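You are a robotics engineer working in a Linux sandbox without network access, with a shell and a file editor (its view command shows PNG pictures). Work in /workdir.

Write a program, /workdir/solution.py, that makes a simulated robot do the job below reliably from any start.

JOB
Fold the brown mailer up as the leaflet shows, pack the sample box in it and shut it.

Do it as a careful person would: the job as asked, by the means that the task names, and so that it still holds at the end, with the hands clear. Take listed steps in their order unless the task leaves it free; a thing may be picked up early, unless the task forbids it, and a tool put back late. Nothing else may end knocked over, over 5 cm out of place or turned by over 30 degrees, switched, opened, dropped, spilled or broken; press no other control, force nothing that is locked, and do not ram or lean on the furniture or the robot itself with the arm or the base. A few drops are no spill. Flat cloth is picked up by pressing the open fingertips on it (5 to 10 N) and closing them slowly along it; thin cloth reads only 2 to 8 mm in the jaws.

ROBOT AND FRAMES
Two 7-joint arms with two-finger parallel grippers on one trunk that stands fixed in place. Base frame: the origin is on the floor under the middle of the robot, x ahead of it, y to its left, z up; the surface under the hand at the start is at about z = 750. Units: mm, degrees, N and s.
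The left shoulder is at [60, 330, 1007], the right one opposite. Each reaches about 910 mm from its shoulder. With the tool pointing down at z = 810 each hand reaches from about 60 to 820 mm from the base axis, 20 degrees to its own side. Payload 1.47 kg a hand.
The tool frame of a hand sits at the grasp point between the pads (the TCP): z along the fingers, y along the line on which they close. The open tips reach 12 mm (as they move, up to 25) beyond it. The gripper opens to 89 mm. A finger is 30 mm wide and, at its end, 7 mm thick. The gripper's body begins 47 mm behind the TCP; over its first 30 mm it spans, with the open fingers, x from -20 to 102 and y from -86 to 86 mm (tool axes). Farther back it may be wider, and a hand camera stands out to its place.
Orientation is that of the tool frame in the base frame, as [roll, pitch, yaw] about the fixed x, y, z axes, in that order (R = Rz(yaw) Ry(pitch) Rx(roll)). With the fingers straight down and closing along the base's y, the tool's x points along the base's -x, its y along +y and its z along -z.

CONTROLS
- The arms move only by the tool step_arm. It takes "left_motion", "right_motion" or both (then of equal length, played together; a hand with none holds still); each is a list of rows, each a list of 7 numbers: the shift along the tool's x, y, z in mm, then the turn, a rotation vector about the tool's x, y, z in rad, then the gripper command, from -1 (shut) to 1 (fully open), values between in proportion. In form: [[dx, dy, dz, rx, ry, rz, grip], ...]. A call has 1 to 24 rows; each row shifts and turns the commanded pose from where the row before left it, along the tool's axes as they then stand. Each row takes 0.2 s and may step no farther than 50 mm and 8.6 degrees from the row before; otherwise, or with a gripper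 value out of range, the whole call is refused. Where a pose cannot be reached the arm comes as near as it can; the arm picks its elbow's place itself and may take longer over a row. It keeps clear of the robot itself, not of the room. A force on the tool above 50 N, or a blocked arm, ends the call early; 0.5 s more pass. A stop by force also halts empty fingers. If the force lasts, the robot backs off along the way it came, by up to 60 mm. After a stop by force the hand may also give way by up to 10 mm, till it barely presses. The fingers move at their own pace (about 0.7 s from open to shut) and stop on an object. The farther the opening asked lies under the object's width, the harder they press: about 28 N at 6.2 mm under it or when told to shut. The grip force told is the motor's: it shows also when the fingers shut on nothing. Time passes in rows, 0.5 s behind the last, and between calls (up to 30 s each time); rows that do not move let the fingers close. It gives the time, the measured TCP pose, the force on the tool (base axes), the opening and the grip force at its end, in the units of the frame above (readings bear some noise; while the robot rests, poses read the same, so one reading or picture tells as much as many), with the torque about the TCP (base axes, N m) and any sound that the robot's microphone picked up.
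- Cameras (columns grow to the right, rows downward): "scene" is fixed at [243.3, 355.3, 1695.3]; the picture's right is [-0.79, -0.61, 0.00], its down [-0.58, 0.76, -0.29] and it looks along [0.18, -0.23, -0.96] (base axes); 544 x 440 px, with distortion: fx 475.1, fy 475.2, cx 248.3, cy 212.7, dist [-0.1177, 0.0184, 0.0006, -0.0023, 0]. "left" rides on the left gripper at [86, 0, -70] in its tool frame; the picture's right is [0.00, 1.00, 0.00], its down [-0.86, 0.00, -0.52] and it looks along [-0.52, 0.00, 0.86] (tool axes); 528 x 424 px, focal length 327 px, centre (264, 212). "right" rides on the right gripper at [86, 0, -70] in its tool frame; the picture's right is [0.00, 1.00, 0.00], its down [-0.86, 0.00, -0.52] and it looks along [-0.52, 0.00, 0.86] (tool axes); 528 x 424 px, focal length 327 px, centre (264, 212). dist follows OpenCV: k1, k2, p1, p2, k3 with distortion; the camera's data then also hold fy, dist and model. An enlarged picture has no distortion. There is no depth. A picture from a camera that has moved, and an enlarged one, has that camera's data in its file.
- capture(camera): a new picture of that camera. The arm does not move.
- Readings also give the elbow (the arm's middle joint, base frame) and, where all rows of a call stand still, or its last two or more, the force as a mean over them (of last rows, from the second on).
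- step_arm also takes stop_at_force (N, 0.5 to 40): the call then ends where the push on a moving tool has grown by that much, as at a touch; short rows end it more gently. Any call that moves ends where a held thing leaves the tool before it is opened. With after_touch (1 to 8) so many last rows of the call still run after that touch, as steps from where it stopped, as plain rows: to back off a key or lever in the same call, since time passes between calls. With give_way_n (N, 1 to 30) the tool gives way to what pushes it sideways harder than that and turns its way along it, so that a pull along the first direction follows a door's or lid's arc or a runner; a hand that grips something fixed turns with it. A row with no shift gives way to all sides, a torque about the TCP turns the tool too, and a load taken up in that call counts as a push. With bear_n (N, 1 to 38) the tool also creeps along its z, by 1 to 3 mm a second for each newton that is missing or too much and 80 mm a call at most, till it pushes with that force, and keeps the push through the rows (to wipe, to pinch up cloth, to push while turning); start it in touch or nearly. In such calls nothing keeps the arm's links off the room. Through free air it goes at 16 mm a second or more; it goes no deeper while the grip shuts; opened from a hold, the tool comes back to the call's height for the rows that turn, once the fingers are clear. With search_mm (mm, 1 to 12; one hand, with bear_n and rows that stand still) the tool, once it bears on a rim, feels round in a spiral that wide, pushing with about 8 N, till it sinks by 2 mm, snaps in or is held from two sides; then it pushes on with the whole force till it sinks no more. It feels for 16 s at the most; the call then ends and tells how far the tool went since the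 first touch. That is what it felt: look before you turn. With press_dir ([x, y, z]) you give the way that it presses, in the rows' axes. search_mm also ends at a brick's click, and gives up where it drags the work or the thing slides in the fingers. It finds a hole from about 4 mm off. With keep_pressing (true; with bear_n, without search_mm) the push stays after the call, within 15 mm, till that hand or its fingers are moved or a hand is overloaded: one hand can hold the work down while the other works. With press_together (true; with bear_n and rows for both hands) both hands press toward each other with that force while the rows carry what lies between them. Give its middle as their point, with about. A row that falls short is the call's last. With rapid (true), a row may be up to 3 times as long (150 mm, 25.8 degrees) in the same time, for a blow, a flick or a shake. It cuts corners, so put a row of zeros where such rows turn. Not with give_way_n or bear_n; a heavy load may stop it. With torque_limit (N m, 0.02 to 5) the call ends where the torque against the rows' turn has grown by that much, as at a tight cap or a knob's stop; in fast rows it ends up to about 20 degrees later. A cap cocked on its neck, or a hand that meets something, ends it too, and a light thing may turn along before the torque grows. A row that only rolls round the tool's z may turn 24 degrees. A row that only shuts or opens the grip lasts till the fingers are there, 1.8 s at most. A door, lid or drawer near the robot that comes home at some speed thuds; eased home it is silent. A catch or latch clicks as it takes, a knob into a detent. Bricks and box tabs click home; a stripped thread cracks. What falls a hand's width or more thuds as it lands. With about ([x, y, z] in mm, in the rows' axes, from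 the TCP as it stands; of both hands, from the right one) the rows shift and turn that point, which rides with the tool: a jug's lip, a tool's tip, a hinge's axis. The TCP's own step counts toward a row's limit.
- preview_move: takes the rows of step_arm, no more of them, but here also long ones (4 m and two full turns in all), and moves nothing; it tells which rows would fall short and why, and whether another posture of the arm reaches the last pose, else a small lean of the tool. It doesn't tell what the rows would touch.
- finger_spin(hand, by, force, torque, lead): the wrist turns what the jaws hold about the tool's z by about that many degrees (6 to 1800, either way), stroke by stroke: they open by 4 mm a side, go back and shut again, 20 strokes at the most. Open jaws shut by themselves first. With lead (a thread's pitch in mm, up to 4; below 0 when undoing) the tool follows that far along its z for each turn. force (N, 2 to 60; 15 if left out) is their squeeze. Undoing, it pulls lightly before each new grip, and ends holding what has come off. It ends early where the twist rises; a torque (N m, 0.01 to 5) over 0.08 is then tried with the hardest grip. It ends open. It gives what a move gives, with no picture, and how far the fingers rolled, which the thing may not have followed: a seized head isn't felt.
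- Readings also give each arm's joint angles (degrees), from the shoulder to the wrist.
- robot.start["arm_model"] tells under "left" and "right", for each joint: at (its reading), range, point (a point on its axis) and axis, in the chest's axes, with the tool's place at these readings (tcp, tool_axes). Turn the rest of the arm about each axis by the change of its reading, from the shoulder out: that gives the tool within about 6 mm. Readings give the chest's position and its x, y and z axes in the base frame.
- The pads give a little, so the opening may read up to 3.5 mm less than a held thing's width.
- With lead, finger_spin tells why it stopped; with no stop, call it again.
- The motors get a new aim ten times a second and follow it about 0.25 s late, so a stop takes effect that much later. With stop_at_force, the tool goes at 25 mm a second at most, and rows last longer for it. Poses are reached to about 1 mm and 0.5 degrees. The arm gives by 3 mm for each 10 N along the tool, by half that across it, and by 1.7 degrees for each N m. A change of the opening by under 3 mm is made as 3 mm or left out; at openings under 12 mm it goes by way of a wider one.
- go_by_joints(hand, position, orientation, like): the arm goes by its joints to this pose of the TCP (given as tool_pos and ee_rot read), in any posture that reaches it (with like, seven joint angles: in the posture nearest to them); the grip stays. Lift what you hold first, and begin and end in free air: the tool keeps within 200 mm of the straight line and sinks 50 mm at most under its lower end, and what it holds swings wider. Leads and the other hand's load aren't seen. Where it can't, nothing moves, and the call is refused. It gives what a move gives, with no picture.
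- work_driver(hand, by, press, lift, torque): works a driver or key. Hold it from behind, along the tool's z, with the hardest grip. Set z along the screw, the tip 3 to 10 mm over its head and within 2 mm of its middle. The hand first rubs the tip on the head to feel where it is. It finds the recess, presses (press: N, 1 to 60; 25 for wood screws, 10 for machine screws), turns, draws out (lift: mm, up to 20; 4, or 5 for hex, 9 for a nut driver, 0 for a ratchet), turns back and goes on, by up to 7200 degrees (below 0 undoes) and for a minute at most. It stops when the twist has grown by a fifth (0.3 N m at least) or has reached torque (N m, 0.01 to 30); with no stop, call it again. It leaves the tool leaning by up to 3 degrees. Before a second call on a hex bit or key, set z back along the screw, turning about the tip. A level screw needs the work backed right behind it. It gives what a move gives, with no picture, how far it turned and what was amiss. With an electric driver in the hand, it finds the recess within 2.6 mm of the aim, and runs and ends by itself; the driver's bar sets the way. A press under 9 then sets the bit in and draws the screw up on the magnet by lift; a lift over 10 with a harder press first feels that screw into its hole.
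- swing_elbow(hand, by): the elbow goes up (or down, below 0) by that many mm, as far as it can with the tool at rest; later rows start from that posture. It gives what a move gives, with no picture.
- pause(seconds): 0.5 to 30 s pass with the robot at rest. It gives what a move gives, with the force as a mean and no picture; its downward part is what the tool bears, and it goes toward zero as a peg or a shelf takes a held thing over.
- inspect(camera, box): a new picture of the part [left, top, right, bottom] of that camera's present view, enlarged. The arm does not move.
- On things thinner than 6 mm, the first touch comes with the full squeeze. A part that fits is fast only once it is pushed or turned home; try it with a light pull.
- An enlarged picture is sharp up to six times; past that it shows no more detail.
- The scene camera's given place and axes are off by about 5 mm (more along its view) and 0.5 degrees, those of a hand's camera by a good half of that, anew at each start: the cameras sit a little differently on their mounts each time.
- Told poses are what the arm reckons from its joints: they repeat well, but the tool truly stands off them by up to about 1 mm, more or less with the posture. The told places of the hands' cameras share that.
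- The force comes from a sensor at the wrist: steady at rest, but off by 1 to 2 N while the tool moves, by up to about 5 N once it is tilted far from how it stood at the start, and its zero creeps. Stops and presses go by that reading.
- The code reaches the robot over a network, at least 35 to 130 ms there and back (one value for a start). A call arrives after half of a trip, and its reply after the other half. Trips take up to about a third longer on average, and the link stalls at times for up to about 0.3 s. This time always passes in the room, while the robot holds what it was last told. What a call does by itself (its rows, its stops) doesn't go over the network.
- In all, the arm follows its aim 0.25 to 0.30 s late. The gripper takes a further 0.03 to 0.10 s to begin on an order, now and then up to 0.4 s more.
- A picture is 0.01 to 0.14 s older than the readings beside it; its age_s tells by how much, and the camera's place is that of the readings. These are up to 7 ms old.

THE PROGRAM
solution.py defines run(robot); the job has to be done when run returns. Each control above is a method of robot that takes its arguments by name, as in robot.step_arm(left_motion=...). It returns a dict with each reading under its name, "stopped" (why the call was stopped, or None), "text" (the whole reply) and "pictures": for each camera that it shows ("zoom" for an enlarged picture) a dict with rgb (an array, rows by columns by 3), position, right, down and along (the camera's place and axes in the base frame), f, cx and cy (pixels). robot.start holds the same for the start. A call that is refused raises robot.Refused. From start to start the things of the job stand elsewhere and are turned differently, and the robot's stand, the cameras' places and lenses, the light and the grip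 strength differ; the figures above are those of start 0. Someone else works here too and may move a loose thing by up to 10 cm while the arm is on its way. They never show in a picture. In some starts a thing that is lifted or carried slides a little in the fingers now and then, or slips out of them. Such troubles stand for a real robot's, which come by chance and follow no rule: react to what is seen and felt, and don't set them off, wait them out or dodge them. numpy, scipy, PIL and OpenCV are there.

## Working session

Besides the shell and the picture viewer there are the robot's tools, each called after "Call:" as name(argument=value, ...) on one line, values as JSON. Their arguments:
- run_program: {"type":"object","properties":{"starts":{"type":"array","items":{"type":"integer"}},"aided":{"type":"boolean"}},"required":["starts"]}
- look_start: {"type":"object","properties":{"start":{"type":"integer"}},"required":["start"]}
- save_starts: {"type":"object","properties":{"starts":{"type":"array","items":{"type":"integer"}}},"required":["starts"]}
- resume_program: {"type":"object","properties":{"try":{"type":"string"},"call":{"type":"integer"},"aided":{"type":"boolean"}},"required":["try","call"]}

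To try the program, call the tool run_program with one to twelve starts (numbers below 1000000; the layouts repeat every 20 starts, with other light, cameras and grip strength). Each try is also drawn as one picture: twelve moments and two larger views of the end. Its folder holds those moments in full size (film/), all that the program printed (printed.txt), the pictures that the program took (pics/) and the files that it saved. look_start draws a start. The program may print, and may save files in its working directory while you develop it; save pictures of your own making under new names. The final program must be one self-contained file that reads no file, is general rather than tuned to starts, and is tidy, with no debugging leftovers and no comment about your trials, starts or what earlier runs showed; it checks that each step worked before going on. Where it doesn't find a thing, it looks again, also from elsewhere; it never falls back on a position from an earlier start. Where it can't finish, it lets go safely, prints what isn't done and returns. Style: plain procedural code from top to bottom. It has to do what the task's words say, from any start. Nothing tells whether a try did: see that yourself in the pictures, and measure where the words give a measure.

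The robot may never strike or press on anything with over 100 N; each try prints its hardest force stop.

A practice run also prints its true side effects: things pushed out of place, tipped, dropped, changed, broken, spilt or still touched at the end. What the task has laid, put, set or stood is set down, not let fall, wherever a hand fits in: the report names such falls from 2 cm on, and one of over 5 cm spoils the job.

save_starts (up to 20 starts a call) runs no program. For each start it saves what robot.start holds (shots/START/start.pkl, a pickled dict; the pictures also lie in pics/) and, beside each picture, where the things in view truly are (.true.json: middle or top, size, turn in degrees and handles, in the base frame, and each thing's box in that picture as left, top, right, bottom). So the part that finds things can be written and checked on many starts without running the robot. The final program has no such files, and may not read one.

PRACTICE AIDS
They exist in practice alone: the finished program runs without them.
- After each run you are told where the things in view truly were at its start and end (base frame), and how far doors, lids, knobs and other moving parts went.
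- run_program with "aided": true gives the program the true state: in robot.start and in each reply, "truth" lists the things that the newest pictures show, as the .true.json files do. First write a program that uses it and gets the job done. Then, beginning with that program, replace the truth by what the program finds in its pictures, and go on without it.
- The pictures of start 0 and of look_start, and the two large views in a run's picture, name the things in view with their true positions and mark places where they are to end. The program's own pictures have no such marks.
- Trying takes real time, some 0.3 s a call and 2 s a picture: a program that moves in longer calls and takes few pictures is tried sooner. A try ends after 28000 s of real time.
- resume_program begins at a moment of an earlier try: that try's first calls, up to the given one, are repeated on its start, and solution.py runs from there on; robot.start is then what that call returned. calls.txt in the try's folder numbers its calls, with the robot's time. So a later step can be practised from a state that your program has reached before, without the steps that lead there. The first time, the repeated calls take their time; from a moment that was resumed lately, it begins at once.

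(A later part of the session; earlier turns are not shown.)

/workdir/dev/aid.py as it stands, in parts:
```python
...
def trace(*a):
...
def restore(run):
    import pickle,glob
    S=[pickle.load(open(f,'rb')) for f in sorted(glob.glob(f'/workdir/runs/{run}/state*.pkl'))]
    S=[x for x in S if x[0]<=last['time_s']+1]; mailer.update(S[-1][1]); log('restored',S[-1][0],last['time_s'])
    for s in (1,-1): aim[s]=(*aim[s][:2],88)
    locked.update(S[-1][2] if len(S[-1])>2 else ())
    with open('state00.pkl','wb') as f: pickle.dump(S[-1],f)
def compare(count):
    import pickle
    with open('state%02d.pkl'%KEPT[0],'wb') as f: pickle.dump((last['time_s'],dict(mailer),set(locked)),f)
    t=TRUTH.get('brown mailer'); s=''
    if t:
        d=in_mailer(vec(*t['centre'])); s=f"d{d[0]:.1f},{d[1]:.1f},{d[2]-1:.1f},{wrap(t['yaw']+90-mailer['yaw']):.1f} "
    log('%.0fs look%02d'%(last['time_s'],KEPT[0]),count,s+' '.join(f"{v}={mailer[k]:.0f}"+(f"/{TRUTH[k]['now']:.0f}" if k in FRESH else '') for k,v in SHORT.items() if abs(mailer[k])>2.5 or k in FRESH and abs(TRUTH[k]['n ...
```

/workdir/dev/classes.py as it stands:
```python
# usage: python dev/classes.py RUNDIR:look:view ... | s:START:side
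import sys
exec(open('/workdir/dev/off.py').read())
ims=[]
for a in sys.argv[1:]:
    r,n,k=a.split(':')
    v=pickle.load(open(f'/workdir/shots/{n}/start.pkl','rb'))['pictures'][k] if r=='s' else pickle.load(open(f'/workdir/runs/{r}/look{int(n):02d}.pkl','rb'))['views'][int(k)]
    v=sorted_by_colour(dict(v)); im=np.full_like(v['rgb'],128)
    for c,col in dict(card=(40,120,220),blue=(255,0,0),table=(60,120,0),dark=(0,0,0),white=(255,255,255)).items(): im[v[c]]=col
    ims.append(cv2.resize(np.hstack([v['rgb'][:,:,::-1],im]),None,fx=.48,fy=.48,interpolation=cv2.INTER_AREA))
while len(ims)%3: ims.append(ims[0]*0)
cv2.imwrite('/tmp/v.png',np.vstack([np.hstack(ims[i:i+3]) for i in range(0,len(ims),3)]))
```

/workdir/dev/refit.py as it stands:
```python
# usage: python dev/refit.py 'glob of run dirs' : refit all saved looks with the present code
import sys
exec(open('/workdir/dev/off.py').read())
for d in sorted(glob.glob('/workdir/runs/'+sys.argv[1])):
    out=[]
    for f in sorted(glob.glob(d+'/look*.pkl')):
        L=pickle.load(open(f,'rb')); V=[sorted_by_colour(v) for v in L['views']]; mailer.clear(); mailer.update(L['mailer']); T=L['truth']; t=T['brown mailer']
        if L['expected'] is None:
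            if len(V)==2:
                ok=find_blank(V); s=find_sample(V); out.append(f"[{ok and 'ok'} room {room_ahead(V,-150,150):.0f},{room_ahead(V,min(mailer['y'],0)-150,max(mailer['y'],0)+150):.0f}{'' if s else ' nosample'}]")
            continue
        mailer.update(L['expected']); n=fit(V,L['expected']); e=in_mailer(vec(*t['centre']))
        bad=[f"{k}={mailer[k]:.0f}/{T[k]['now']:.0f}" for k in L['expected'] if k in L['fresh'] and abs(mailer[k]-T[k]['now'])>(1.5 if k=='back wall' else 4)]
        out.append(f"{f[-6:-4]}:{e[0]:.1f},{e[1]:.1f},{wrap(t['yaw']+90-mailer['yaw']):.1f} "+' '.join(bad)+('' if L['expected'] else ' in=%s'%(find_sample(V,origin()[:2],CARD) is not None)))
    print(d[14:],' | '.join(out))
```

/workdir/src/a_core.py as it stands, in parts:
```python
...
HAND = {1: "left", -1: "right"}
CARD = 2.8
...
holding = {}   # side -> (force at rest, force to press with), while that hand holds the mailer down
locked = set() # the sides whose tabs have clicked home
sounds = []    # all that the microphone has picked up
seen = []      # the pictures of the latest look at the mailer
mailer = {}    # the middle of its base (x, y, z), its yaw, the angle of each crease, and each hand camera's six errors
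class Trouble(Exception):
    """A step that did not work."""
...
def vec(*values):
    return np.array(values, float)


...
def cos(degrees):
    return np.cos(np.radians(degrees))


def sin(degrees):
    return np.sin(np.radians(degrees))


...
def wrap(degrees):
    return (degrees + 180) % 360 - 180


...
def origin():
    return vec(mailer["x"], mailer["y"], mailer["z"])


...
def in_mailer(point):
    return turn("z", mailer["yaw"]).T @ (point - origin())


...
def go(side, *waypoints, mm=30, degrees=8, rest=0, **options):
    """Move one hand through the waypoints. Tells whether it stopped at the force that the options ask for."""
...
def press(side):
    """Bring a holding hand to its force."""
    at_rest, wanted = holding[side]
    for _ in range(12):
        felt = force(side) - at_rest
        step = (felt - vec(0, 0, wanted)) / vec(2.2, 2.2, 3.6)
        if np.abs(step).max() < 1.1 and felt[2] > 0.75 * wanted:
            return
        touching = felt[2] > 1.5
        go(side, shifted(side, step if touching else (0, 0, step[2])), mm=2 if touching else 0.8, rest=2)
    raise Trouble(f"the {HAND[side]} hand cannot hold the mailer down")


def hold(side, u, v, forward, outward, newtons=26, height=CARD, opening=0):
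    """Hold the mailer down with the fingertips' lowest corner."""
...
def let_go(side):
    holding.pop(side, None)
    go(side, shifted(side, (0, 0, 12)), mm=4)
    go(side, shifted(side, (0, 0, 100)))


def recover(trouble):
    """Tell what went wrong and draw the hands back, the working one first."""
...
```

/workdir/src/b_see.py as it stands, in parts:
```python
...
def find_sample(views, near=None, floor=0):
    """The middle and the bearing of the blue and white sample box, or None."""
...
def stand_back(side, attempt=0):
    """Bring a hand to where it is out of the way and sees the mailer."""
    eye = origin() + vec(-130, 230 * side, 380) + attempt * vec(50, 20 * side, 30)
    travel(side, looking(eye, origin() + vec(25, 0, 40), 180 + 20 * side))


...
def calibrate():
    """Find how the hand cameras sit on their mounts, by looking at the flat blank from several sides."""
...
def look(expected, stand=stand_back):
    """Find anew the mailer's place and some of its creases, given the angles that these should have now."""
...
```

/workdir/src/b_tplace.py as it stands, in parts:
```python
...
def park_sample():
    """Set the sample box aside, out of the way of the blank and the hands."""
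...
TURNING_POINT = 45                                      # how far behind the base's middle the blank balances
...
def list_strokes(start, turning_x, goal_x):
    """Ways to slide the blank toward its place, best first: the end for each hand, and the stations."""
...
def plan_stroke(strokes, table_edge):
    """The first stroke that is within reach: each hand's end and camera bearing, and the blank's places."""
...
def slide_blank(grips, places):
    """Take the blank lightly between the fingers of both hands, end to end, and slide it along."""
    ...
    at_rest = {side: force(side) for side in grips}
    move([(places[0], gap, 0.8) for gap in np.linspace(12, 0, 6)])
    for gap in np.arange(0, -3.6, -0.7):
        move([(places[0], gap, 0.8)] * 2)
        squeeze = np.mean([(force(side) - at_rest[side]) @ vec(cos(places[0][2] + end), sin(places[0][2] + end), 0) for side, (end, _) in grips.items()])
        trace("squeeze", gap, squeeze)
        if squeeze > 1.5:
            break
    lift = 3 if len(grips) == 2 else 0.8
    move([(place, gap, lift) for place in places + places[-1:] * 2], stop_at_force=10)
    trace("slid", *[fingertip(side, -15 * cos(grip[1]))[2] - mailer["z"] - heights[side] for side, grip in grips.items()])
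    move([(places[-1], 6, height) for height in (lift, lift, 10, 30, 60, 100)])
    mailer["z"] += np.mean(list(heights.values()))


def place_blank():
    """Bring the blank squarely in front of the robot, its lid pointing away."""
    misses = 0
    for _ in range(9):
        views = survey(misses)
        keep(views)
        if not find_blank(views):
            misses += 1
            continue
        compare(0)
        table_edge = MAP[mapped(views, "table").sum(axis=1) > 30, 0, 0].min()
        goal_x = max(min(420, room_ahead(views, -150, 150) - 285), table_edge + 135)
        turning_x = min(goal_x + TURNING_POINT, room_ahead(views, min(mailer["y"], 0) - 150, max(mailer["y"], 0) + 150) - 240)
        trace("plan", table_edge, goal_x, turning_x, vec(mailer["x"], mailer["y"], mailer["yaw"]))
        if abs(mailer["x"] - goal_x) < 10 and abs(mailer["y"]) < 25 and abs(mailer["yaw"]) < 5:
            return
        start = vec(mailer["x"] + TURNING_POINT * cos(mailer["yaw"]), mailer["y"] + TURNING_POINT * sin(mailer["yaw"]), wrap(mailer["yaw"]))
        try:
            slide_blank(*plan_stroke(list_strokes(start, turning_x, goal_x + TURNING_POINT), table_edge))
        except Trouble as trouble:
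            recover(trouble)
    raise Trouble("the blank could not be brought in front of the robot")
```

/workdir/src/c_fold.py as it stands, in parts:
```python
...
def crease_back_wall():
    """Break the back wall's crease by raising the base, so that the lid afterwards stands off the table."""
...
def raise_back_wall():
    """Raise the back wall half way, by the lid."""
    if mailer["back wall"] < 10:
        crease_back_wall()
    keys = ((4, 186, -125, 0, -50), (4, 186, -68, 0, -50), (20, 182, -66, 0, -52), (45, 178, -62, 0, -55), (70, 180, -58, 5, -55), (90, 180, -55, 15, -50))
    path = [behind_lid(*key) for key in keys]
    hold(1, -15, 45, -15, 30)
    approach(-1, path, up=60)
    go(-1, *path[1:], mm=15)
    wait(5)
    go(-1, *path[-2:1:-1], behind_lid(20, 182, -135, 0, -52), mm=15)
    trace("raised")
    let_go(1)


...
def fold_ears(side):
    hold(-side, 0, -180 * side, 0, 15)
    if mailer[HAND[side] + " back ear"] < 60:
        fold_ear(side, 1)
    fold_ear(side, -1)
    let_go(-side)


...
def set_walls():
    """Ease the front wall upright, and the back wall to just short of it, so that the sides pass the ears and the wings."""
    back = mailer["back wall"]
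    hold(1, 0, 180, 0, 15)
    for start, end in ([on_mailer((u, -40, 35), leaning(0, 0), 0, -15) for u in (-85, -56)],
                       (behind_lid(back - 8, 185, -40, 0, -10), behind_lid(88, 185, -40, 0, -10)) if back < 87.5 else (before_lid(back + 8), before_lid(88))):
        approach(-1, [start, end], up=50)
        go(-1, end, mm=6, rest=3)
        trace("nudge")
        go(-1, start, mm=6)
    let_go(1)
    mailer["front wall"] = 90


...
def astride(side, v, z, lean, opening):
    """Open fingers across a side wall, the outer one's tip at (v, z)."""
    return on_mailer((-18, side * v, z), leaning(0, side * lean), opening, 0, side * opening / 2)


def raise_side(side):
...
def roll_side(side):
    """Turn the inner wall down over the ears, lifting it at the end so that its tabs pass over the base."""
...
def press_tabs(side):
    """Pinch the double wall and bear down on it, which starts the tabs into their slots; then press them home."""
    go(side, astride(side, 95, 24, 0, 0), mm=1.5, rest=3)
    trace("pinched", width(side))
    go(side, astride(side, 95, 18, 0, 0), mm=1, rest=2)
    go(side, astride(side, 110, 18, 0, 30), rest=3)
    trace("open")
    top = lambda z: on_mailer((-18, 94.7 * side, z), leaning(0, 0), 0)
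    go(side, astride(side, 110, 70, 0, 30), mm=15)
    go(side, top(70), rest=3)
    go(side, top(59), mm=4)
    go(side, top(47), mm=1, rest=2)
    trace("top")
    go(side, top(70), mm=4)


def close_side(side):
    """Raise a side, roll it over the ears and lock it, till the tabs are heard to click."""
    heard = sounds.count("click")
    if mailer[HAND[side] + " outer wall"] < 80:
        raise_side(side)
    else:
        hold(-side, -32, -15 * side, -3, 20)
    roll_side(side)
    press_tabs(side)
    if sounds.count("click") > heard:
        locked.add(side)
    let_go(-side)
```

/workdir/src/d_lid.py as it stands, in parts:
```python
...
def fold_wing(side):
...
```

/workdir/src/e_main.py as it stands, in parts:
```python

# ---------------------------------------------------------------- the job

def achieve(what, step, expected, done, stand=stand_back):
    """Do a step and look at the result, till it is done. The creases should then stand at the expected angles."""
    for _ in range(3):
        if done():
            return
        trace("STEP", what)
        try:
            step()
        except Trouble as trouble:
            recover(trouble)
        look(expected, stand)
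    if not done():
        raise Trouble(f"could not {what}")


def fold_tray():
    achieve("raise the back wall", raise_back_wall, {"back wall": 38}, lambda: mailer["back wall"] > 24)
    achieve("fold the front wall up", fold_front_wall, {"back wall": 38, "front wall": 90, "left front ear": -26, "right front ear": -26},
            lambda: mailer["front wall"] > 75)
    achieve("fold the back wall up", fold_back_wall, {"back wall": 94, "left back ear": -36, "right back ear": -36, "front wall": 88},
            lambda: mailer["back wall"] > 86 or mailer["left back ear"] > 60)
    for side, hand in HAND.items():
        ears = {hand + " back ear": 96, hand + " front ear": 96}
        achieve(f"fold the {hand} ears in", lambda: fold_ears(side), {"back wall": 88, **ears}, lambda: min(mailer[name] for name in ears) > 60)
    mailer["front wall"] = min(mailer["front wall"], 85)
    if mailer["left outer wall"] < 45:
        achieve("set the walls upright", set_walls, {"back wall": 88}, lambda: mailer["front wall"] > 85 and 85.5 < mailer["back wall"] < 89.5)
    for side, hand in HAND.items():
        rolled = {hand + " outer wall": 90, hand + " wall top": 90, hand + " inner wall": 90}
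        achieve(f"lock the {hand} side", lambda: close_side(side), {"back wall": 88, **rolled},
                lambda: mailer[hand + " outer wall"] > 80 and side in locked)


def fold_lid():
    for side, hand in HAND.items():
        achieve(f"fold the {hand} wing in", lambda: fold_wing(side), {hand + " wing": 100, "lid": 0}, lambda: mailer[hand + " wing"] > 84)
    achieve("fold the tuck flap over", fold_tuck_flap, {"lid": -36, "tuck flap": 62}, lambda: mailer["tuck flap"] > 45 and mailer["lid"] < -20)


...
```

```bash
cd /workdir; python - <<'E'
p='src/c_fold.py'; s=open(p).read()
s=s.replace('''    """Pinch the double wall and bear down on it, which starts the tabs into their slots; then press them home."""''','''    """Pinch the double wall and bear down on it, which drives the tabs into their slots; then press its top level."""''')
s=s.replace('''    go(side, astride(side, 95, 18, 0, 0), mm=1, rest=2)
    go(side, astride(side, 110, 18, 0, 30), rest=3)
''','''    go(side, astride(side, 95, 11, 0, 0), mm=1, rest=3)
    trace("pushed")
    go(side, astride(side, 95, 15, 0, 0), astride(side, 110, 15, 0, 30), rest=3)
''')
old=s[s.index('def close_side'):]
s=s.replace(old,'''def close_side(side):
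    """Raise a side, roll it over the ears and lock it."""
    if mailer[HAND[side] + " outer wall"] < 80:
        raise_side(side)
    else:
        hold(-side, -32, -15 * side, -3, 20)
    roll_side(side)
    let_go(-side)
    press_tabs(side)
''')
s=s.replace('''    if mailer["back wall"] < 10:
        crease_back_wall()
''','')
s=s.replace('''    mailer["front wall"] = 90
''','''    mailer["front wall"] = 90
''')
open(p,'w').write(s)
p='src/a_core.py'; s=open(p).read()
s=s.replace('''locked = set() # the sides whose tabs have clicked home
''','')
open(p,'w').write(s)
p='src/b_tplace.py'; s=open(p).read()
s=s.replace("lift = 3 if len","lift = 4.5 if len")
s=s.replace('''        if abs(mailer["x"] - goal_x) < 10 and abs(mailer["y"]) < 25 and abs(mailer["yaw"]) < 5:
            return
        start = vec(mailer["x"] + TURNING_POINT * cos(mailer["yaw"]), mailer["y"] + TURNING_POINT * sin(mailer["yaw"]), wrap(mailer["yaw"]))
        try:
            slide_blank(''','''        start = vec(mailer["x"] + TURNING_POINT * cos(mailer["yaw"]), mailer["y"] + TURNING_POINT * sin(mailer["yaw"]), wrap(mailer["yaw"]))
        try:
            if abs(mailer["x"] - goal_x) < 10 and abs(mailer["y"]) < 25 and abs(wrap(mailer["yaw"])) < 5:
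                calibrate()
                return
            slide_blank(''').replace("for _ in range(9):","for _ in range(12):")
s=s.replace('''            slide_blank(*plan_stroke(list_strokes(start, turning_x, goal_x + TURNING_POINT), table_edge))
        except Trouble as trouble:
            recover(trouble)
''','''            slide_blank(*plan_stroke(list_strokes(start, turning_x, goal_x + TURNING_POINT), table_edge))
        except Trouble as trouble:
            recover(trouble)
''')
open(p,'w').write(s)
open('src/e_main.py','w').write('''

# ---------------------------------------------------------------- the job

def achieve(what, step, expected, done, stand=stand_back):
    """Do a step and look at the result, till it is done. The creases should then stand at the expected angles."""
    for _ in range(4):
        trace("STEP", what)
        try:
            step()
        except Trouble as trouble:
            recover(trouble)
        look(expected, stand)
        if done():
            return
    raise Trouble(f"could not {what}")


def fold_walls():
    achieve("crease the back wall", crease_back_wall, {"back wall": 13}, lambda: mailer["back wall"] > 6)
    achieve("raise the back wall", raise_back_wall, {"back wall": 38}, lambda: mailer["back wall"] > 24)
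    achieve("fold the front wall up", fold_front_wall, {"back wall": 38, "front wall": 90, "left front ear": -26, "right front ear": -26},
            lambda: mailer["front wall"] > 75)
    achieve("fold the back wall up", fold_back_wall, {"back wall": 94, "left back ear": -36, "right back ear": -36, "front wall": 88},
            lambda: mailer["back wall"] > 86)


def fold_all_ears():
    for side, hand in HAND.items():
        ears = {hand + " back ear": 96, hand + " front ear": 96}
        achieve(f"fold the {hand} ears in", lambda: fold_ears(side), {"back wall": 88, **ears}, lambda: min(mailer[name] for name in ears) > 60)
    mailer["front wall"] = 82    # the ears have drawn it in; the pictures cannot tell how far
    achieve("set the walls upright", set_walls, {"back wall": 88}, lambda: mailer["front wall"] > 85 and 85.5 < mailer["back wall"] < 89.5)


def lock_sides():
    for side, hand in HAND.items():
        sounds.clear()
        rolled = {hand + " outer wall": 90, hand + " wall top": 90, hand + " inner wall": 90}
        achieve(f"lock the {hand} side", lambda: close_side(side), {"back wall": 88, **rolled},
                lambda: mailer[hand + " outer wall"] > 80 and "click" in sounds)


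def fold_lid():
    for side, hand in HAND.items():
        achieve(f"fold the {hand} wing in", lambda: fold_wing(side), {hand + " wing": 100, "lid": 0}, lambda: mailer[hand + " wing"] > 84)
    achieve("fold the tuck flap over", fold_tuck_flap, {"lid": -36, "tuck flap": 62}, lambda: mailer["tuck flap"] > 45 and mailer["lid"] < -20)


def sample_inside():
    sample = find_sample(seen, origin()[:2], CARD)
    return bool(sample) and np.all(np.abs(in_mailer(vec(*sample[0], 0))[:2]) < (15, 45))


def pack_and_shut():
    achieve("put the sample box in", pack_sample, {}, sample_inside)
    achieve("shut the lid", shut_lid, {"lid": 90, "tuck flap": 90}, lambda: min(mailer["lid"], mailer["tuck flap"]) > 80, stand_low)


def do_job():
    park_sample()
    place_blank()
    fold_walls()
    fold_all_ears()
    lock_sides()
    fold_lid()
    pack_and_shut()
    for side in HAND:
        stand_back(side)
''')
p='dev/aid.py'; s=open(p).read()
s=s.replace("    locked.update(S[-1][2] if len(S[-1])>2 else ())\n","").replace(",set(locked))",")")
open(p,'w').write(s)
E
echo "do_job()" | dev/mk
```

```text
(no output)
```

Call:
run_program(starts=[23,24,26,27,36,38], aided=true)

```text
start 23: the program ran to its end; ended at 1361 s after 603 calls; force stops 0; side effects: none; picture: runs/061_start23/film.png
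truly, at the start (base frame, mm): brown mailer middle [466.0, 36.0, 751.0], turned -64.0 degrees; sample box middle [401.0, -293.0, 763.0], turned -13.0 degrees; brown mailer inside top [469.0, 37.0, 753.0], turned -64.0 degrees; brown mailer right front ear middle [444.0, -107.0, 751.0], turned to -0.0 degrees (shut 90.0, open 0.0); brown mailer right inner wall middle [545.0, -130.0, 751.0], turned to 0.0 degrees (shut 90.0, open 0.0); brown mailer right wall top middle [533.0, -104.0, 751.0], turned to 0.0 degrees (shut 90.0, open 0.0); brown mailer right outer wall middle [520.0, -77.0, 751.0], turned to -0.0 degrees (shut 90.0, open 0.0); brown mailer left front ear middle [340.0, 108.0, 751.0], turned to -0.0 degrees (shut 90.0, open 0.0); brown mailer front wall middle [391.0, 0.0, 751.0], turned to 0.0 degrees (shut 90.0, open 0.0); brown mailer left outer wall middle [411.0, 148.0, 751.0], turned to -0.0 degrees (shut 90.0, open 0.0); brown mailer left wall top middle [398.0, 175.0, 751.0], turned to 0.0 degrees (shut 90.0, open 0.0); brown mailer left inner wall middle [386.0, 202.0, 751.0], turned to 0.0 degrees (shut 90.0, open 0.0); brown mailer right back ear middle [591.0, -37.0, 751.0], turned to 0.0 degrees (shut 90.0, open 0.0); brown mailer left back ear middle [487.0, 179.0, 751.0], turned to 0.0 degrees (shut 90.0, open 0.0); brown mailer back wall middle [541.0, 72.0, 751.0], turned to -0.0 degrees (shut 90.0, open 0.0); brown mailer left lid wing middle [569.0, 203.0, 751.0], turned to 0.0 degrees (shut 90.0, open 0.0)
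truly, at the end (base frame, mm): brown mailer left wall top middle [432.0, 93.0, 805.0], turned to 87.1 degrees (shut 90.0, open 0.0); brown mailer right wall top middle [448.0, -97.0, 805.0], turned to 87.9 degrees (shut 90.0, open 0.0); brown mailer left outer wall middle [432.0, 97.0, 778.0], turned to 89.5 degrees (shut 90.0, open 0.0); brown mailer left lid wing middle [433.0, 83.0, 783.0], turned to 96.2 degrees (shut 90.0, open 0.0); brown mailer left inner wall middle [433.0, 89.0, 779.0], turned to 92.1 degrees (shut 90.0, open 0.0); brown mailer right outer wall middle [449.0, -100.0, 778.0], turned to 89.5 degrees (shut 90.0, open 0.0); brown mailer right lid wing middle [447.0, -85.0, 783.0], turned to 99.3 degrees (shut 90.0, open 0.0); brown mailer right inner wall middle [448.0, -93.0, 779.0], turned to 91.3 degrees (shut 90.0, open 0.0); brown mailer lid middle [441.0, -2.0, 802.0], turned to 91.2 degrees (shut 90.0, open 0.0); brown mailer front wall middle [384.0, -6.0, 778.0], turned to 89.3 degrees (shut 90.0, open 0.0); brown mailer tuck flap middle [387.0, -6.0, 777.0], turned to 88.3 degrees (shut 90.0, open 0.0); brown mailer back wall middle [496.0, 3.0, 778.0], turned to 91.2 degrees (shut 90.0, open 0.0)
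truly, parts that move: brown mailer right front ear turns from 90 (shut) to 0 (open) degrees: -0 at the start, -57.8 to 159.5 on the way, 89.5 at the end; brown mailer right inner wall turns from 90 (shut) to 0 (open) degrees: 0 at the start, 0 to 109.3 on the way, 91.3 at the end; brown mailer right wall top turns from 90 (shut) to 0 (open) degrees: 0 at the start, -0.7 to 98.8 on the way, 87.9 at the end; brown mailer right outer wall turns from 90 (shut) to 0 (open) degrees: -0 at the start, -0 to 90.6 on the way, 89.5 at the end; brown mailer left front ear turns from 90 (shut) to 0 (open) degrees: -0 at the start, -57.8 to 162.3 on the way, 89.5 at the end; brown mailer front wall turns from 90 (shut) to 0 (open) degrees: 0 at the start, 0 to 154.8 on the way, 89.3 at the end; brown mailer left outer wall turns from 90 (shut) to 0 (open) degrees: -0 at the start, -0 to 90.6 on the way, 89.5 at the end; brown mailer left wall top turns from 90 (shut) to 0 (open) degrees: 0 at the start, -0.8 to 98.7 on the way, 87.1 at the end

start 24: the program ran to its end; ended at 468 s after 257 calls; force stops 0; side effects: none; picture: runs/061_start24/film.png
truly, at the start (base frame, mm): brown mailer middle [469.0, 116.0, 751.0], turned -60.0 degrees; sample box middle [531.0, -179.0, 763.0], turned 111.0 degrees; brown mailer inside top [473.0, 118.0, 753.0], turned -60.0 degrees; brown mailer left back ear middle [481.0, 261.0, 751.0], turned to 0.0 degrees (shut 90.0, open 0.0); brown mailer left outer wall middle [407.0, 225.0, 751.0], turned to -0.0 degrees (shut 90.0, open 0.0); brown mailer back wall middle [542.0, 158.0, 751.0], turned to -0.0 degrees (shut 90.0, open 0.0); brown mailer left wall top middle [392.0, 251.0, 751.0], turned to 0.0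 degrees (shut 90.0, open 0.0); brown mailer left lid wing middle [560.0, 291.0, 751.0], turned to 0.0 degrees (shut 90.0, open 0.0); brown mailer left inner wall middle [378.0, 276.0, 751.0], turned to 0.0 degrees (shut 90.0, open 0.0); brown mailer lid middle [612.0, 198.0, 751.0], turned to -0.0 degrees (shut 90.0, open 0.0); brown mailer left front ear middle [339.0, 179.0, 751.0], turned to -0.0 degrees (shut 90.0, open 0.0); brown mailer front wall middle [398.0, 75.0, 751.0], turned to 0.0 degrees (shut 90.0, open 0.0); brown mailer tuck flap middle [679.0, 237.0, 751.0], turned to -0.0 degrees (shut 90.0, open 0.0); brown mailer right back ear middle [600.0, 53.0, 751.0], turned to 0.0 degrees (shut 90.0, open 0.0); brown mailer right lid wing middle [666.0, 107.0, 751.0], turned to 0.0 degrees (shut 90.0, open 0.0); brown mailer right outer wall middle [532.0, 8.0, 751.0], turned to -0.0 degrees (shut 90.0, open 0.0)
truly, at the end (base frame, mm): brown mailer middle [444.0, -8.0, 767.0], turned -85.0 degrees; sample box middle [664.0, -403.0, 763.0], turned 90.0 degrees; brown mailer inside top [449.0, -7.0, 768.0], turned -85.0 degrees; brown mailer right front ear middle [376.0, -133.0, 790.0], turned to 0.0 degrees (shut 90.0, open 0.0); brown mailer left front ear middle [357.0, 105.0, 790.0], turned to 0.0 degrees (shut 90.0, open 0.0); brown mailer left inner wall middle [430.0, 176.0, 769.0], turned to 0.6 degrees (shut 90.0, open 0.0); brown mailer left wall top middle [432.0, 147.0, 768.0], turned to 0.8 degrees (shut 90.0, open 0.0); brown mailer right inner wall middle [460.0, -191.0, 768.0], turned to 0.5 degrees (shut 90.0, open 0.0); brown mailer right wall top middle [457.0, -162.0, 768.0], turned to 0.7 degrees (shut 90.0, open 0.0); brown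 mailer left outer wall middle [434.0, 117.0, 768.0], turned to 0.5 degrees (shut 90.0, open 0.0); brown mailer right outer wall middle [455.0, -132.0, 768.0], turned to 0.3 degrees (shut 90.0, open 0.0); brown mailer front wall middle [365.0, -14.0, 791.0], turned to 1.3 degrees (shut 90.0, open 0.0); brown mailer left back ear middle [514.0, 118.0, 752.0], turned to 0.3 degrees (shut 90.0, open 0.0); brown mailer right back ear middle [533.0, -120.0, 752.0], turned to 0.1 degrees (shut 90.0, open 0.0); brown mailer left lid wing middle [599.0, 112.0, 752.0], turned to 0.7 degrees (shut 90.0, open 0.0); brown mailer back wall middle [525.0, -1.0, 752.0], turned to 15.7 degrees (shut 90.0, open 0.0)
truly, parts that move: brown mailer left back ear turns from 90 (shut) to 0 (open) degrees: 0 at the start, 0 to 0.3 on the way, 0.3 at the end; brown mailer left outer wall turns from 90 (shut) to 0 (open) degrees: -0 at the start, -0 to 1 on the way, 0.5 at the end; brown mailer back wall turns from 90 (shut) to 0 (open) degrees: -0 at the start, -0 to 41.2 on the way, 15.7 at the end; brown mailer left wall top turns from 90 (shut) to 0 (open) degrees: 0 at the start, 0 to 0.9 on the way, 0.8 at the end; brown mailer left lid wing turns from 90 (shut) to 0 (open) degrees: 0 at the start, 0 to 0.7 on the way, 0.7 at the end; brown mailer left inner wall turns from 90 (shut) to 0 (open) degrees: 0 at the start, 0 to 0.7 on the way, 0.6 at the end; brown mailer lid turns from 90 (shut) to 0 (open) degrees: -0 at the start, -0 to 9.1 on the way, 0.7 at the end; brown mailer left front ear turns from 90 (shut) to 0 (open) degrees: -0 at the start, -0 to -0 on the way, 0 at the end

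start 26: the program ran to its end; ended at 502 s after 272 calls; force stops 0; side effects: none; picture: runs/061_start26/film.png
truly, at the start (base frame, mm): brown mailer middle [360.0, 218.0, 751.0], turned -51.0 degrees; sample box middle [530.0, -97.0, 763.0], turned -57.0 degrees; brown mailer inside top [363.0, 221.0, 753.0], turned -51.0 degrees; brown mailer right inner wall middle [475.0, 74.0, 751.0], turned to 0.0 degrees (shut 90.0, open 0.0); brown mailer right wall top middle [457.0, 97.0, 751.0], turned to 0.0 degrees (shut 90.0, open 0.0); leaflet middle [753.0, 149.0, 883.0], turned -96.0 degrees; brown mailer right outer wall middle [438.0, 120.0, 751.0], turned to -0.0 degrees (shut 90.0, open 0.0); brown mailer right back ear middle [499.0, 175.0, 751.0], turned to 0.0 degrees (shut 90.0, open 0.0); brown mailer right front ear middle [371.0, 74.0, 751.0], turned to -0.0 degrees (shut 90.0, open 0.0); brown mailer left lid wing middle [424.0, 404.0, 751.0], turned to 0.0 degrees (shut 90.0, open 0.0); brown mailer left back ear middle [350.0, 363.0, 751.0], turned to 0.0 degrees (shut 90.0, open 0.0); brown mailer right lid wing middle [556.0, 238.0, 751.0], turned to 0.0 degrees (shut 90.0, open 0.0); brown mailer lid middle [489.0, 321.0, 751.0], turned to -0.0 degrees (shut 90.0, open 0.0); brown mailer tuck flap middle [550.0, 369.0, 751.0], turned to -0.0 degrees (shut 90.0, open 0.0); brown mailer back wall middle [425.0, 270.0, 751.0], turned to -0.0 degrees (shut 90.0, open 0.0); brown mailer left outer wall middle [282.0, 316.0, 751.0], turned to -0.0 degrees (shut 90.0, open 0.0)
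truly, at the end (base frame, mm): brown mailer middle [413.0, -10.0, 767.0], turned -83.0 degrees; sample box middle [373.0, -407.0, 763.0], turned -90.0 degrees; brown mailer inside top [418.0, -9.0, 767.0], turned -83.0 degrees; brown mailer right front ear middle [350.0, -139.0, 789.0], turned to 0.0 degrees (shut 90.0, open 0.0); brown mailer left front ear middle [320.0, 99.0, 789.0], turned to 0.0 degrees (shut 90.0, open 0.0); brown mailer left inner wall middle [391.0, 173.0, 770.0], turned to 0.8 degrees (shut 90.0, open 0.0); brown mailer left wall top middle [394.0, 144.0, 768.0], turned to 1.0 degrees (shut 90.0, open 0.0); brown mailer left outer wall middle [398.0, 114.0, 767.0], turned to 1.2 degrees (shut 90.0, open 0.0); brown mailer right inner wall middle [437.0, -193.0, 769.0], turned to 0.4 degrees (shut 90.0, open 0.0); brown mailer right wall top middle [433.0, -164.0, 768.0], turned to 0.4 degrees (shut 90.0, open 0.0); brown mailer right outer wall middle [429.0, -134.0, 767.0], turned to 1.3 degrees (shut 90.0, open 0.0); brown mailer front wall middle [334.0, -20.0, 789.0], turned to 0.7 degrees (shut 90.0, open 0.0); brown mailer left back ear middle [477.0, 119.0, 752.0], turned to 0.4 degrees (shut 90.0, open 0.0); brown mailer right back ear middle [507.0, -119.0, 752.0], turned to 0.1 degrees (shut 90.0, open 0.0); brown mailer left lid wing middle [562.0, 116.0, 752.0], turned to 0.6 degrees (shut 90.0, open 0.0); brown mailer back wall middle [494.0, 0.0, 752.0], turned to 15.4 degrees (shut 90.0, open 0.0)
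truly, parts that move: brown mailer right inner wall turns from 90 (shut) to 0 (open) degrees: 0 at the start, 0 to 0.6 on the way, 0.4 at the end; brown mailer right wall top turns from 90 (shut) to 0 (open) degrees: 0 at the start, 0 to 0.7 on the way, 0.4 at the end; brown mailer right outer wall turns from 90 (shut) to 0 (open) degrees: -0 at the start, -0 to 1.6 on the way, 1.3 at the end; brown mailer right back ear turns from 90 (shut) to 0 (open) degrees: 0 at the start, 0 to 0.1 on the way, 0.1 at the end; brown mailer right front ear turns from 90 (shut) to 0 (open) degrees: -0 at the start, -0 to -0 on the way, 0 at the end; brown mailer left lid wing turns from 90 (shut) to 0 (open) degrees: 0 at the start, 0 to 0.6 on the way, 0.6 at the end; brown mailer left back ear turns from 90 (shut) to 0 (open) degrees: 0 at the start, 0 to 0.4 on the way, 0.4 at the end; brown mailer right lid wing turns from 90 (shut) to 0 (open) degrees: 0 at the start, 0 to 0.2 on the way, 0.2 at the end

start 27: the program ran to its end; ended at 551 s after 298 calls; force stops 0; side effects: none; picture: runs/061_start27/film.png
truly, at the start (base frame, mm): brown mailer middle [503.0, 19.0, 751.0], turned -44.0 degrees; sample box middle [392.0, -195.0, 763.0], turned -42.0 degrees; brown mailer inside top [506.0, 22.0, 753.0], turned -44.0 degrees; brown mailer left wall top middle [393.0, 128.0, 751.0], turned to 0.0 degrees (shut 90.0, open 0.0); brown mailer left outer wall middle [414.0, 107.0, 751.0], turned to -0.0 degrees (shut 90.0, open 0.0); brown mailer left inner wall middle [372.0, 148.0, 751.0], turned to 0.0 degrees (shut 90.0, open 0.0); brown mailer left front ear middle [361.0, 45.0, 751.0], turned to -0.0 degrees (shut 90.0, open 0.0); brown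 mailer right front ear middle [532.0, -123.0, 751.0], turned to -0.0 degrees (shut 90.0, open 0.0); brown mailer left back ear middle [475.0, 161.0, 751.0], turned to 0.0 degrees (shut 90.0, open 0.0); brown mailer front wall middle [445.0, -40.0, 751.0], turned to 0.0 degrees (shut 90.0, open 0.0); brown mailer back wall middle [562.0, 79.0, 751.0], turned to -0.0 degrees (shut 90.0, open 0.0); brown mailer right outer wall middle [593.0, -68.0, 751.0], turned to -0.0 degrees (shut 90.0, open 0.0); brown mailer left lid wing middle [544.0, 212.0, 751.0], turned to 0.0 degrees (shut 90.0, open 0.0); brown mailer right wall top middle [614.0, -89.0, 751.0], turned to 0.0 degrees (shut 90.0, open 0.0); brown mailer right inner wall middle [635.0, -110.0, 751.0], turned to 0.0 degrees (shut 90.0, open 0.0); brown mailer lid middle [619.0, 137.0, 751.0], turned to -0.0 degrees (shut 90.0, open 0.0)
truly, at the end (base frame, mm): brown mailer middle [447.0, -9.0, 768.0], turned -84.0 degrees; sample box middle [388.0, -405.0, 763.0], turned -90.0 degrees; brown mailer inside top [452.0, -8.0, 768.0], turned -84.0 degrees; brown mailer right front ear middle [383.0, -136.0, 792.0], turned to 0.0 degrees (shut 90.0, open 0.0); brown mailer left front ear middle [357.0, 102.0, 792.0], turned to 0.0 degrees (shut 90.0, open 0.0); brown mailer left inner wall middle [428.0, 174.0, 769.0], turned to 0.5 degrees (shut 90.0, open 0.0); brown mailer left wall top middle [431.0, 145.0, 769.0], turned to 0.6 degrees (shut 90.0, open 0.0); brown mailer right inner wall middle [468.0, -192.0, 769.0], turned to 0.4 degrees (shut 90.0, open 0.0); brown mailer left outer wall middle [434.0, 116.0, 768.0], turned to 0.5 degrees (shut 90.0, open 0.0); brown mailer right wall top middle [465.0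, -163.0, 768.0], turned to 0.6 degrees (shut 90.0, open 0.0); brown mailer right outer wall middle [461.0, -133.0, 768.0], turned to 0.3 degrees (shut 90.0, open 0.0); brown mailer front wall middle [369.0, -17.0, 792.0], turned to 1.4 degrees (shut 90.0, open 0.0); brown mailer left back ear middle [513.0, 119.0, 752.0], turned to 0.3 degrees (shut 90.0, open 0.0); brown mailer right back ear middle [539.0, -119.0, 752.0], turned to 0.1 degrees (shut 90.0, open 0.0); brown mailer left lid wing middle [598.0, 115.0, 752.0], turned to 0.7 degrees (shut 90.0, open 0.0); brown mailer back wall middle [528.0, 0.0, 752.0], turned to 16.4 degrees (shut 90.0, open 0.0)
truly, parts that move: brown mailer left wall top turns from 90 (shut) to 0 (open) degrees: 0 at the start, 0 to 0.7 on the way, 0.6 at the end; brown mailer left outer wall turns from 90 (shut) to 0 (open) degrees: -0 at the start, -0 to 1.2 on the way, 0.5 at the end; brown mailer left inner wall turns from 90 (shut) to 0 (open) degrees: 0 at the start, 0 to 0.6 on the way, 0.5 at the end; brown mailer left front ear turns from 90 (shut) to 0 (open) degrees: -0 at the start, -0 to -0 on the way, 0 at the end; brown mailer right front ear turns from 90 (shut) to 0 (open) degrees: -0 at the start, -0 to -0 on the way, 0 at the end; brown mailer left back ear turns from 90 (shut) to 0 (open) degrees: 0 at the start, 0 to 0.3 on the way, 0.3 at the end; brown mailer front wall turns from 90 (shut) to 0 (open) degrees: 0 at the start, 0 to 4.4 on the way, 1.4 at the end; brown mailer back wall turns from 90 (shut) to 0 (open) degrees: -0 at the start, -0 to 41 on the way, 16.4 at the end
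Trouble: the sample box is not in the fingers

start 36: the program ran to its end; ended at 721 s after 369 calls; force stops 0; side effects: none; picture: runs/061_start36/film.png
truly, at the start (base frame, mm): brown mailer middle [513.0, 147.0, 751.0], turned 154.0 degrees; sample box middle [508.0, -210.0, 763.0], turned 102.0 degrees; brown mailer inside top [511.0, 143.0, 753.0], turned 154.0 degrees; brown mailer tuck flap middle [405.0, -70.0, 751.0], turned to -0.0 degrees (shut 90.0, open 0.0); brown mailer left lid wing middle [535.0, -49.0, 751.0], turned to 0.0 degrees (shut 90.0, open 0.0); brown mailer lid middle [440.0, 0.0, 751.0], turned to -0.0 degrees (shut 90.0, open 0.0); brown mailer back wall middle [476.0, 72.0, 751.0], turned to -0.0 degrees (shut 90.0, open 0.0); brown mailer left back ear middle [584.0, 21.0, 751.0], turned to 0.0 degrees (shut 90.0, open 0.0); brown mailer right lid wing middle [344.0, 45.0, 751.0], turned to 0.0 degrees (shut 90.0, open 0.0); brown mailer right wall top middle [374.0, 216.0, 751.0], turned to 0.0 degrees (shut 90.0, open 0.0); brown mailer right inner wall middle [348.0, 229.0, 751.0], turned to 0.0 degrees (shut 90.0, open 0.0); brown mailer right outer wall middle [401.0, 202.0, 751.0], turned to -0.0 degrees (shut 90.0, open 0.0); brown mailer right front ear middle [442.0, 273.0, 751.0], turned to -0.0 degrees (shut 90.0, open 0.0); brown mailer right back ear middle [369.0, 127.0, 751.0], turned to 0.0 degrees (shut 90.0, open 0.0); brown mailer left outer wall middle [625.0, 91.0, 751.0], turned to -0.0 degrees (shut 90.0, open 0.0); brown mailer front wall middle [550.0, 221.0, 751.0], turned to 0.0 degrees (shut 90.0, open 0.0)
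truly, at the end (base frame, mm): brown mailer middle [453.0, -5.0, 768.0], turned -84.0 degrees; sample box middle [381.0, -408.0, 763.0], turned 90.0 degrees; brown mailer inside top [458.0, -5.0, 768.0], turned -84.0 degrees; brown mailer right front ear middle [388.0, -133.0, 791.0], turned to 0.0 degrees (shut 90.0, open 0.0); brown mailer left front ear middle [363.0, 105.0, 791.0], turned to 0.1 degrees (shut 90.0, open 0.0); brown mailer left inner wall middle [435.0, 178.0, 770.0], turned to 0.5 degrees (shut 90.0, open 0.0); brown mailer left wall top middle [438.0, 149.0, 769.0], turned to 0.7 degrees (shut 90.0, open 0.0); brown mailer right inner wall middle [473.0, -188.0, 769.0], turned to 0.5 degrees (shut 90.0, open 0.0); brown mailer left outer wall middle [441.0, 119.0, 768.0], turned to 1.1 degrees (shut 90.0, open 0.0); brown mailer right wall top middle [470.0, -159.0, 768.0], turned to 0.7 degrees (shut 90.0, open 0.0); brown mailer right outer wall middle [467.0, -130.0, 768.0], turned to 0.6 degrees (shut 90.0, open 0.0); brown mailer front wall middle [375.0, -14.0, 791.0], turned to 0.6 degrees (shut 90.0, open 0.0); brown mailer left back ear middle [520.0, 122.0, 752.0], turned to 0.5 degrees (shut 90.0, open 0.0); brown mailer right back ear middle [545.0, -116.0, 752.0], turned to 0.1 degrees (shut 90.0, open 0.0); brown mailer left lid wing middle [605.0, 117.0, 752.0], turned to 0.7 degrees (shut 90.0, open 0.0); brown mailer back wall middle [534.0, 3.0, 752.0], turned to 16.1 degrees (shut 90.0, open 0.0)
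truly, parts that move: brown mailer tuck flap turns from 90 (shut) to 0 (open) degrees: -0 at the start, -0 to -0 on the way, -0 at the end; brown mailer left lid wing turns from 90 (shut) to 0 (open) degrees: 0 at the start, 0 to 0.7 on the way, 0.7 at the end; brown mailer lid turns from 90 (shut) to 0 (open) degrees: -0 at the start, -0 to 5.9 on the way, 0.7 at the end; brown mailer back wall turns from 90 (shut) to 0 (open) degrees: -0 at the start, -0 to 44 on the way, 16.1 at the end; brown mailer left back ear turns from 90 (shut) to 0 (open) degrees: 0 at the start, 0 to 0.5 on the way, 0.5 at the end; brown mailer right lid wing turns from 90 (shut) to 0 (open) degrees: 0 at the start, 0 to 0.2 on the way, 0.2 at the end; brown mailer right wall top turns from 90 (shut) to 0 (open) degrees: 0 at the start, 0 to 0.8 on the way, 0.7 at the end; brown mailer right inner wall turns from 90 (shut) to 0 (open) degrees: 0 at the start, 0 to 0.7 on the way, 0.5 at the end

start 38: the program ran to its end; ended at 1770 s after 749 calls; force stops 0; side effects: none; picture: runs/061_start38/film.png
truly, at the start (base frame, mm): brown mailer middle [593.0, 237.0, 751.0], turned -26.0 degrees; sample box middle [523.0, -159.0, 763.0], turned -91.0 degrees; brown mailer inside top [595.0, 241.0, 753.0], turned -26.0 degrees; brown mailer left inner wall middle [428.0, 319.0, 751.0], turned to 0.0 degrees (shut 90.0, open 0.0); brown mailer left wall top middle [455.0, 306.0, 751.0], turned to 0.0 degrees (shut 90.0, open 0.0); brown mailer left outer wall middle [481.0, 293.0, 751.0], turned to -0.0 degrees (shut 90.0, open 0.0); brown mailer left back ear middle [523.0, 364.0, 751.0], turned to 0.0 degrees (shut 90.0, open 0.0); brown mailer left front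 ear middle [450.0, 217.0, 751.0], turned to -0.0 degrees (shut 90.0, open 0.0); brown mailer left lid wing middle [572.0, 433.0, 751.0], turned to 0.0 degrees (shut 90.0, open 0.0); brown mailer back wall middle [630.0, 312.0, 751.0], turned to -0.0 degrees (shut 90.0, open 0.0); brown mailer front wall middle [557.0, 163.0, 751.0], turned to 0.0 degrees (shut 90.0, open 0.0); brown mailer lid middle [667.0, 384.0, 751.0], turned to -0.0 degrees (shut 90.0, open 0.0); brown mailer tuck flap middle [701.0, 454.0, 751.0], turned to -0.0 degrees (shut 90.0, open 0.0)
truly, at the end (base frame, mm): brown mailer left wall top middle [484.0, 93.0, 805.0], turned to 86.6 degrees (shut 90.0, open 0.0); brown mailer right wall top middle [499.0, -97.0, 805.0], turned to 87.5 degrees (shut 90.0, open 0.0); brown mailer left outer wall middle [484.0, 96.0, 778.0], turned to 89.5 degrees (shut 90.0, open 0.0); brown mailer left lid wing middle [485.0, 82.0, 783.0], turned to 96.4 degrees (shut 90.0, open 0.0); brown mailer left inner wall middle [484.0, 89.0, 779.0], turned to 92.6 degrees (shut 90.0, open 0.0); brown mailer right lid wing middle [498.0, -86.0, 783.0], turned to 98.4 degrees (shut 90.0, open 0.0); brown mailer right outer wall middle [499.0, -101.0, 778.0], turned to 89.5 degrees (shut 90.0, open 0.0); brown mailer right inner wall middle [498.0, -93.0, 779.0], turned to 91.8 degrees (shut 90.0, open 0.0); brown mailer lid middle [492.0, -2.0, 802.0], turned to 91.3 degrees (shut 90.0, open 0.0); brown mailer front wall middle [435.0, -7.0, 778.0], turned to 89.3 degrees (shut 90.0, open 0.0); brown mailer tuck flap middle [438.0, -6.0, 777.0], turned to 88.2 degrees (shut 90.0, open 0.0); brown mailer back wall middle [547.0, 2.0, 778.0], turned to 91.1 degrees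 (shut 90.0, open 0.0)
truly, parts that move: brown mailer left inner wall turns from 90 (shut) to 0 (open) degrees: 0 at the start, 0 to 109.5 on the way, 92.6 at the end; brown mailer left wall top turns from 90 (shut) to 0 (open) degrees: 0 at the start, -0.7 to 98.1 on the way, 86.6 at the end; brown mailer left outer wall turns from 90 (shut) to 0 (open) degrees: -0 at the start, -0 to 90.5 on the way, 89.5 at the end; brown mailer left back ear turns from 90 (shut) to 0 (open) degrees: 0 at the start, -58.6 to 158.9 on the way, 89.5 at the end; brown mailer left front ear turns from 90 (shut) to 0 (open) degrees: -0 at the start, -55.9 to 165.7 on the way, 89.5 at the end; brown mailer left lid wing turns from 90 (shut) to 0 (open) degrees: 0 at the start, 0 to 161.1 on the way, 96.4 at the end; brown mailer back wall turns from 90 (shut) to 0 (open) degrees: -0 at the start, -0 to 156 on the way, 91.1 at the end; brown mailer front wall turns from 90 (shut) to 0 (open) degrees: 0 at the start, 0 to 154.1 on the way, 89.3 at the end
```

```bash
cd /workdir; dev/sum
```

```text
== runs/061_start23
48s plan 300.0 435.0 480.0 [472.1  35.1  25.7];107s plan 300.0 435.0 480.0 [434.6   4.6  -0.5];145s crease the back wall;214s raise the back wall;280s front wall up;378s back wall up;464s left ears in;558s right ears in;655s set the walls upright;709s lock the left side;842s lock the right side;978s left wing in;1056s right wing in;1133s tuck flap over;1194s put the sample box in;1245s shut the lid;
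1346s look17 319 d-2.6,-0.6,-0.7,0.1 F=90 B=90 Lid=85/91 T=88 lO=91/90 lW=90/87 lI=90/92 l
== runs/061_start24
44s plan 300.0 435.0 480.0 [472.3 114.1  29.6];107s plan 300.0 435.0 480.0 [445.5 115.1  29. ];168s plan 300.0 435.0 480.0 [437.5  -1.8   0.1];206s crease the back wall;272s crease the back wall;337s crease the back wall;403s crease the back wall;TROUBLE could not crease the back wall;
468s look08 132 d-6.2,0.9,16.0,0.7 B=-2/16
== runs/061_start26
52s plan 200.0 383.0 428.0 [361.  218.5  38.7];117s plan 200.0 387.0 432.0 [395.2 -25.9  35.6];177s plan 200.0 395.0 440.0 [387.5  -1.5   0.2];216s crease the back wall;280s crease the back wall;354s crease the back wall;428s crease the back wall;TROUBLE could not crease the back wall;
501s look08 175 d-1.6,0.8,15.2,-1.8 B=-1/15
== runs/061_start27
20s recover the sample box is not in the fingers;66s plan 300.0 435.0 480.0 [508.6  19.1  45.7];126s plan 300.0 435.0 480.0 [449.8  18.2  43.3];184s plan 300.0 435.0 480.0 [445.7   2.1  39.8];244s plan 300.0 435.0 480.0 [435.4  -0.4   0.1];282s crease the back wall;349s crease the back wall;416s crease the back wall;484s crease the back wall;TROUBLE could not crease the back wall;
551s look09 132 d-10.7,1.4,16.7,-1.4 B=-3/16
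== runs/061_start36
44s plan 296.0 431.0 476.0 [ 513.4  147.8 -116.2];110s plan 300.0 435.0 480.0 [ 494.3  146.5 -113.1];175s plan 296.0 431.0 476.0 [ 492.8  145.1 -110.7];238s plan 296.0 431.0 476.0 [474.9 119.2 -88.9];297s plan 296.0 431.0 476.0 [452.4  72.3 -58.4];356s plan 300.0 435.0 480.0 [439.7  25.3 -34.7];415s plan 296.0 431.0 476.0 [434.8   0.4   0.1];453s crease the back wall;519s crease the back wall;586s crease the back wall;655s crease the back wall;TROUBLE could not crease the back wall;
721s look12 187 d-0.9,1.0,17.0,-0.7 B=-0/16
== runs/061_start38
52s plan 348.0 483.0 528.0 [593.8 238.7  63.7];135s plan 348.0 483.0 528.0 [495.1 142.5  53. ];201s plan 348.0 483.0 528.0 [490.6  81.   46.4];264s plan 348.0 483.0 528.0 [489.8 -22.7  35.3];324s plan 348.0 483.0 528.0 [480.5  -2.    9.2];380s plan 348.0 483.0 528.0 [482.8  -0.1   0. ];419s crease the back wall;488s raise the back wall;556s front wall up;643s front wall up;742s back wall up;832s left ears in;932s right ears in;1030s set the walls upright;1086s lock the left side;1225s lock the right side;1366s left wing in;1448s right wing in;1530s tuck flap over;1595s put the sample box in;1649s shut the lid;
1755s look22 395 d-2.3,-1.6,-0.3,-0.1 F=90 B=90 Lid=93/91 T=90 lO=91/90 lW=90/87 lI=90/93 
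```

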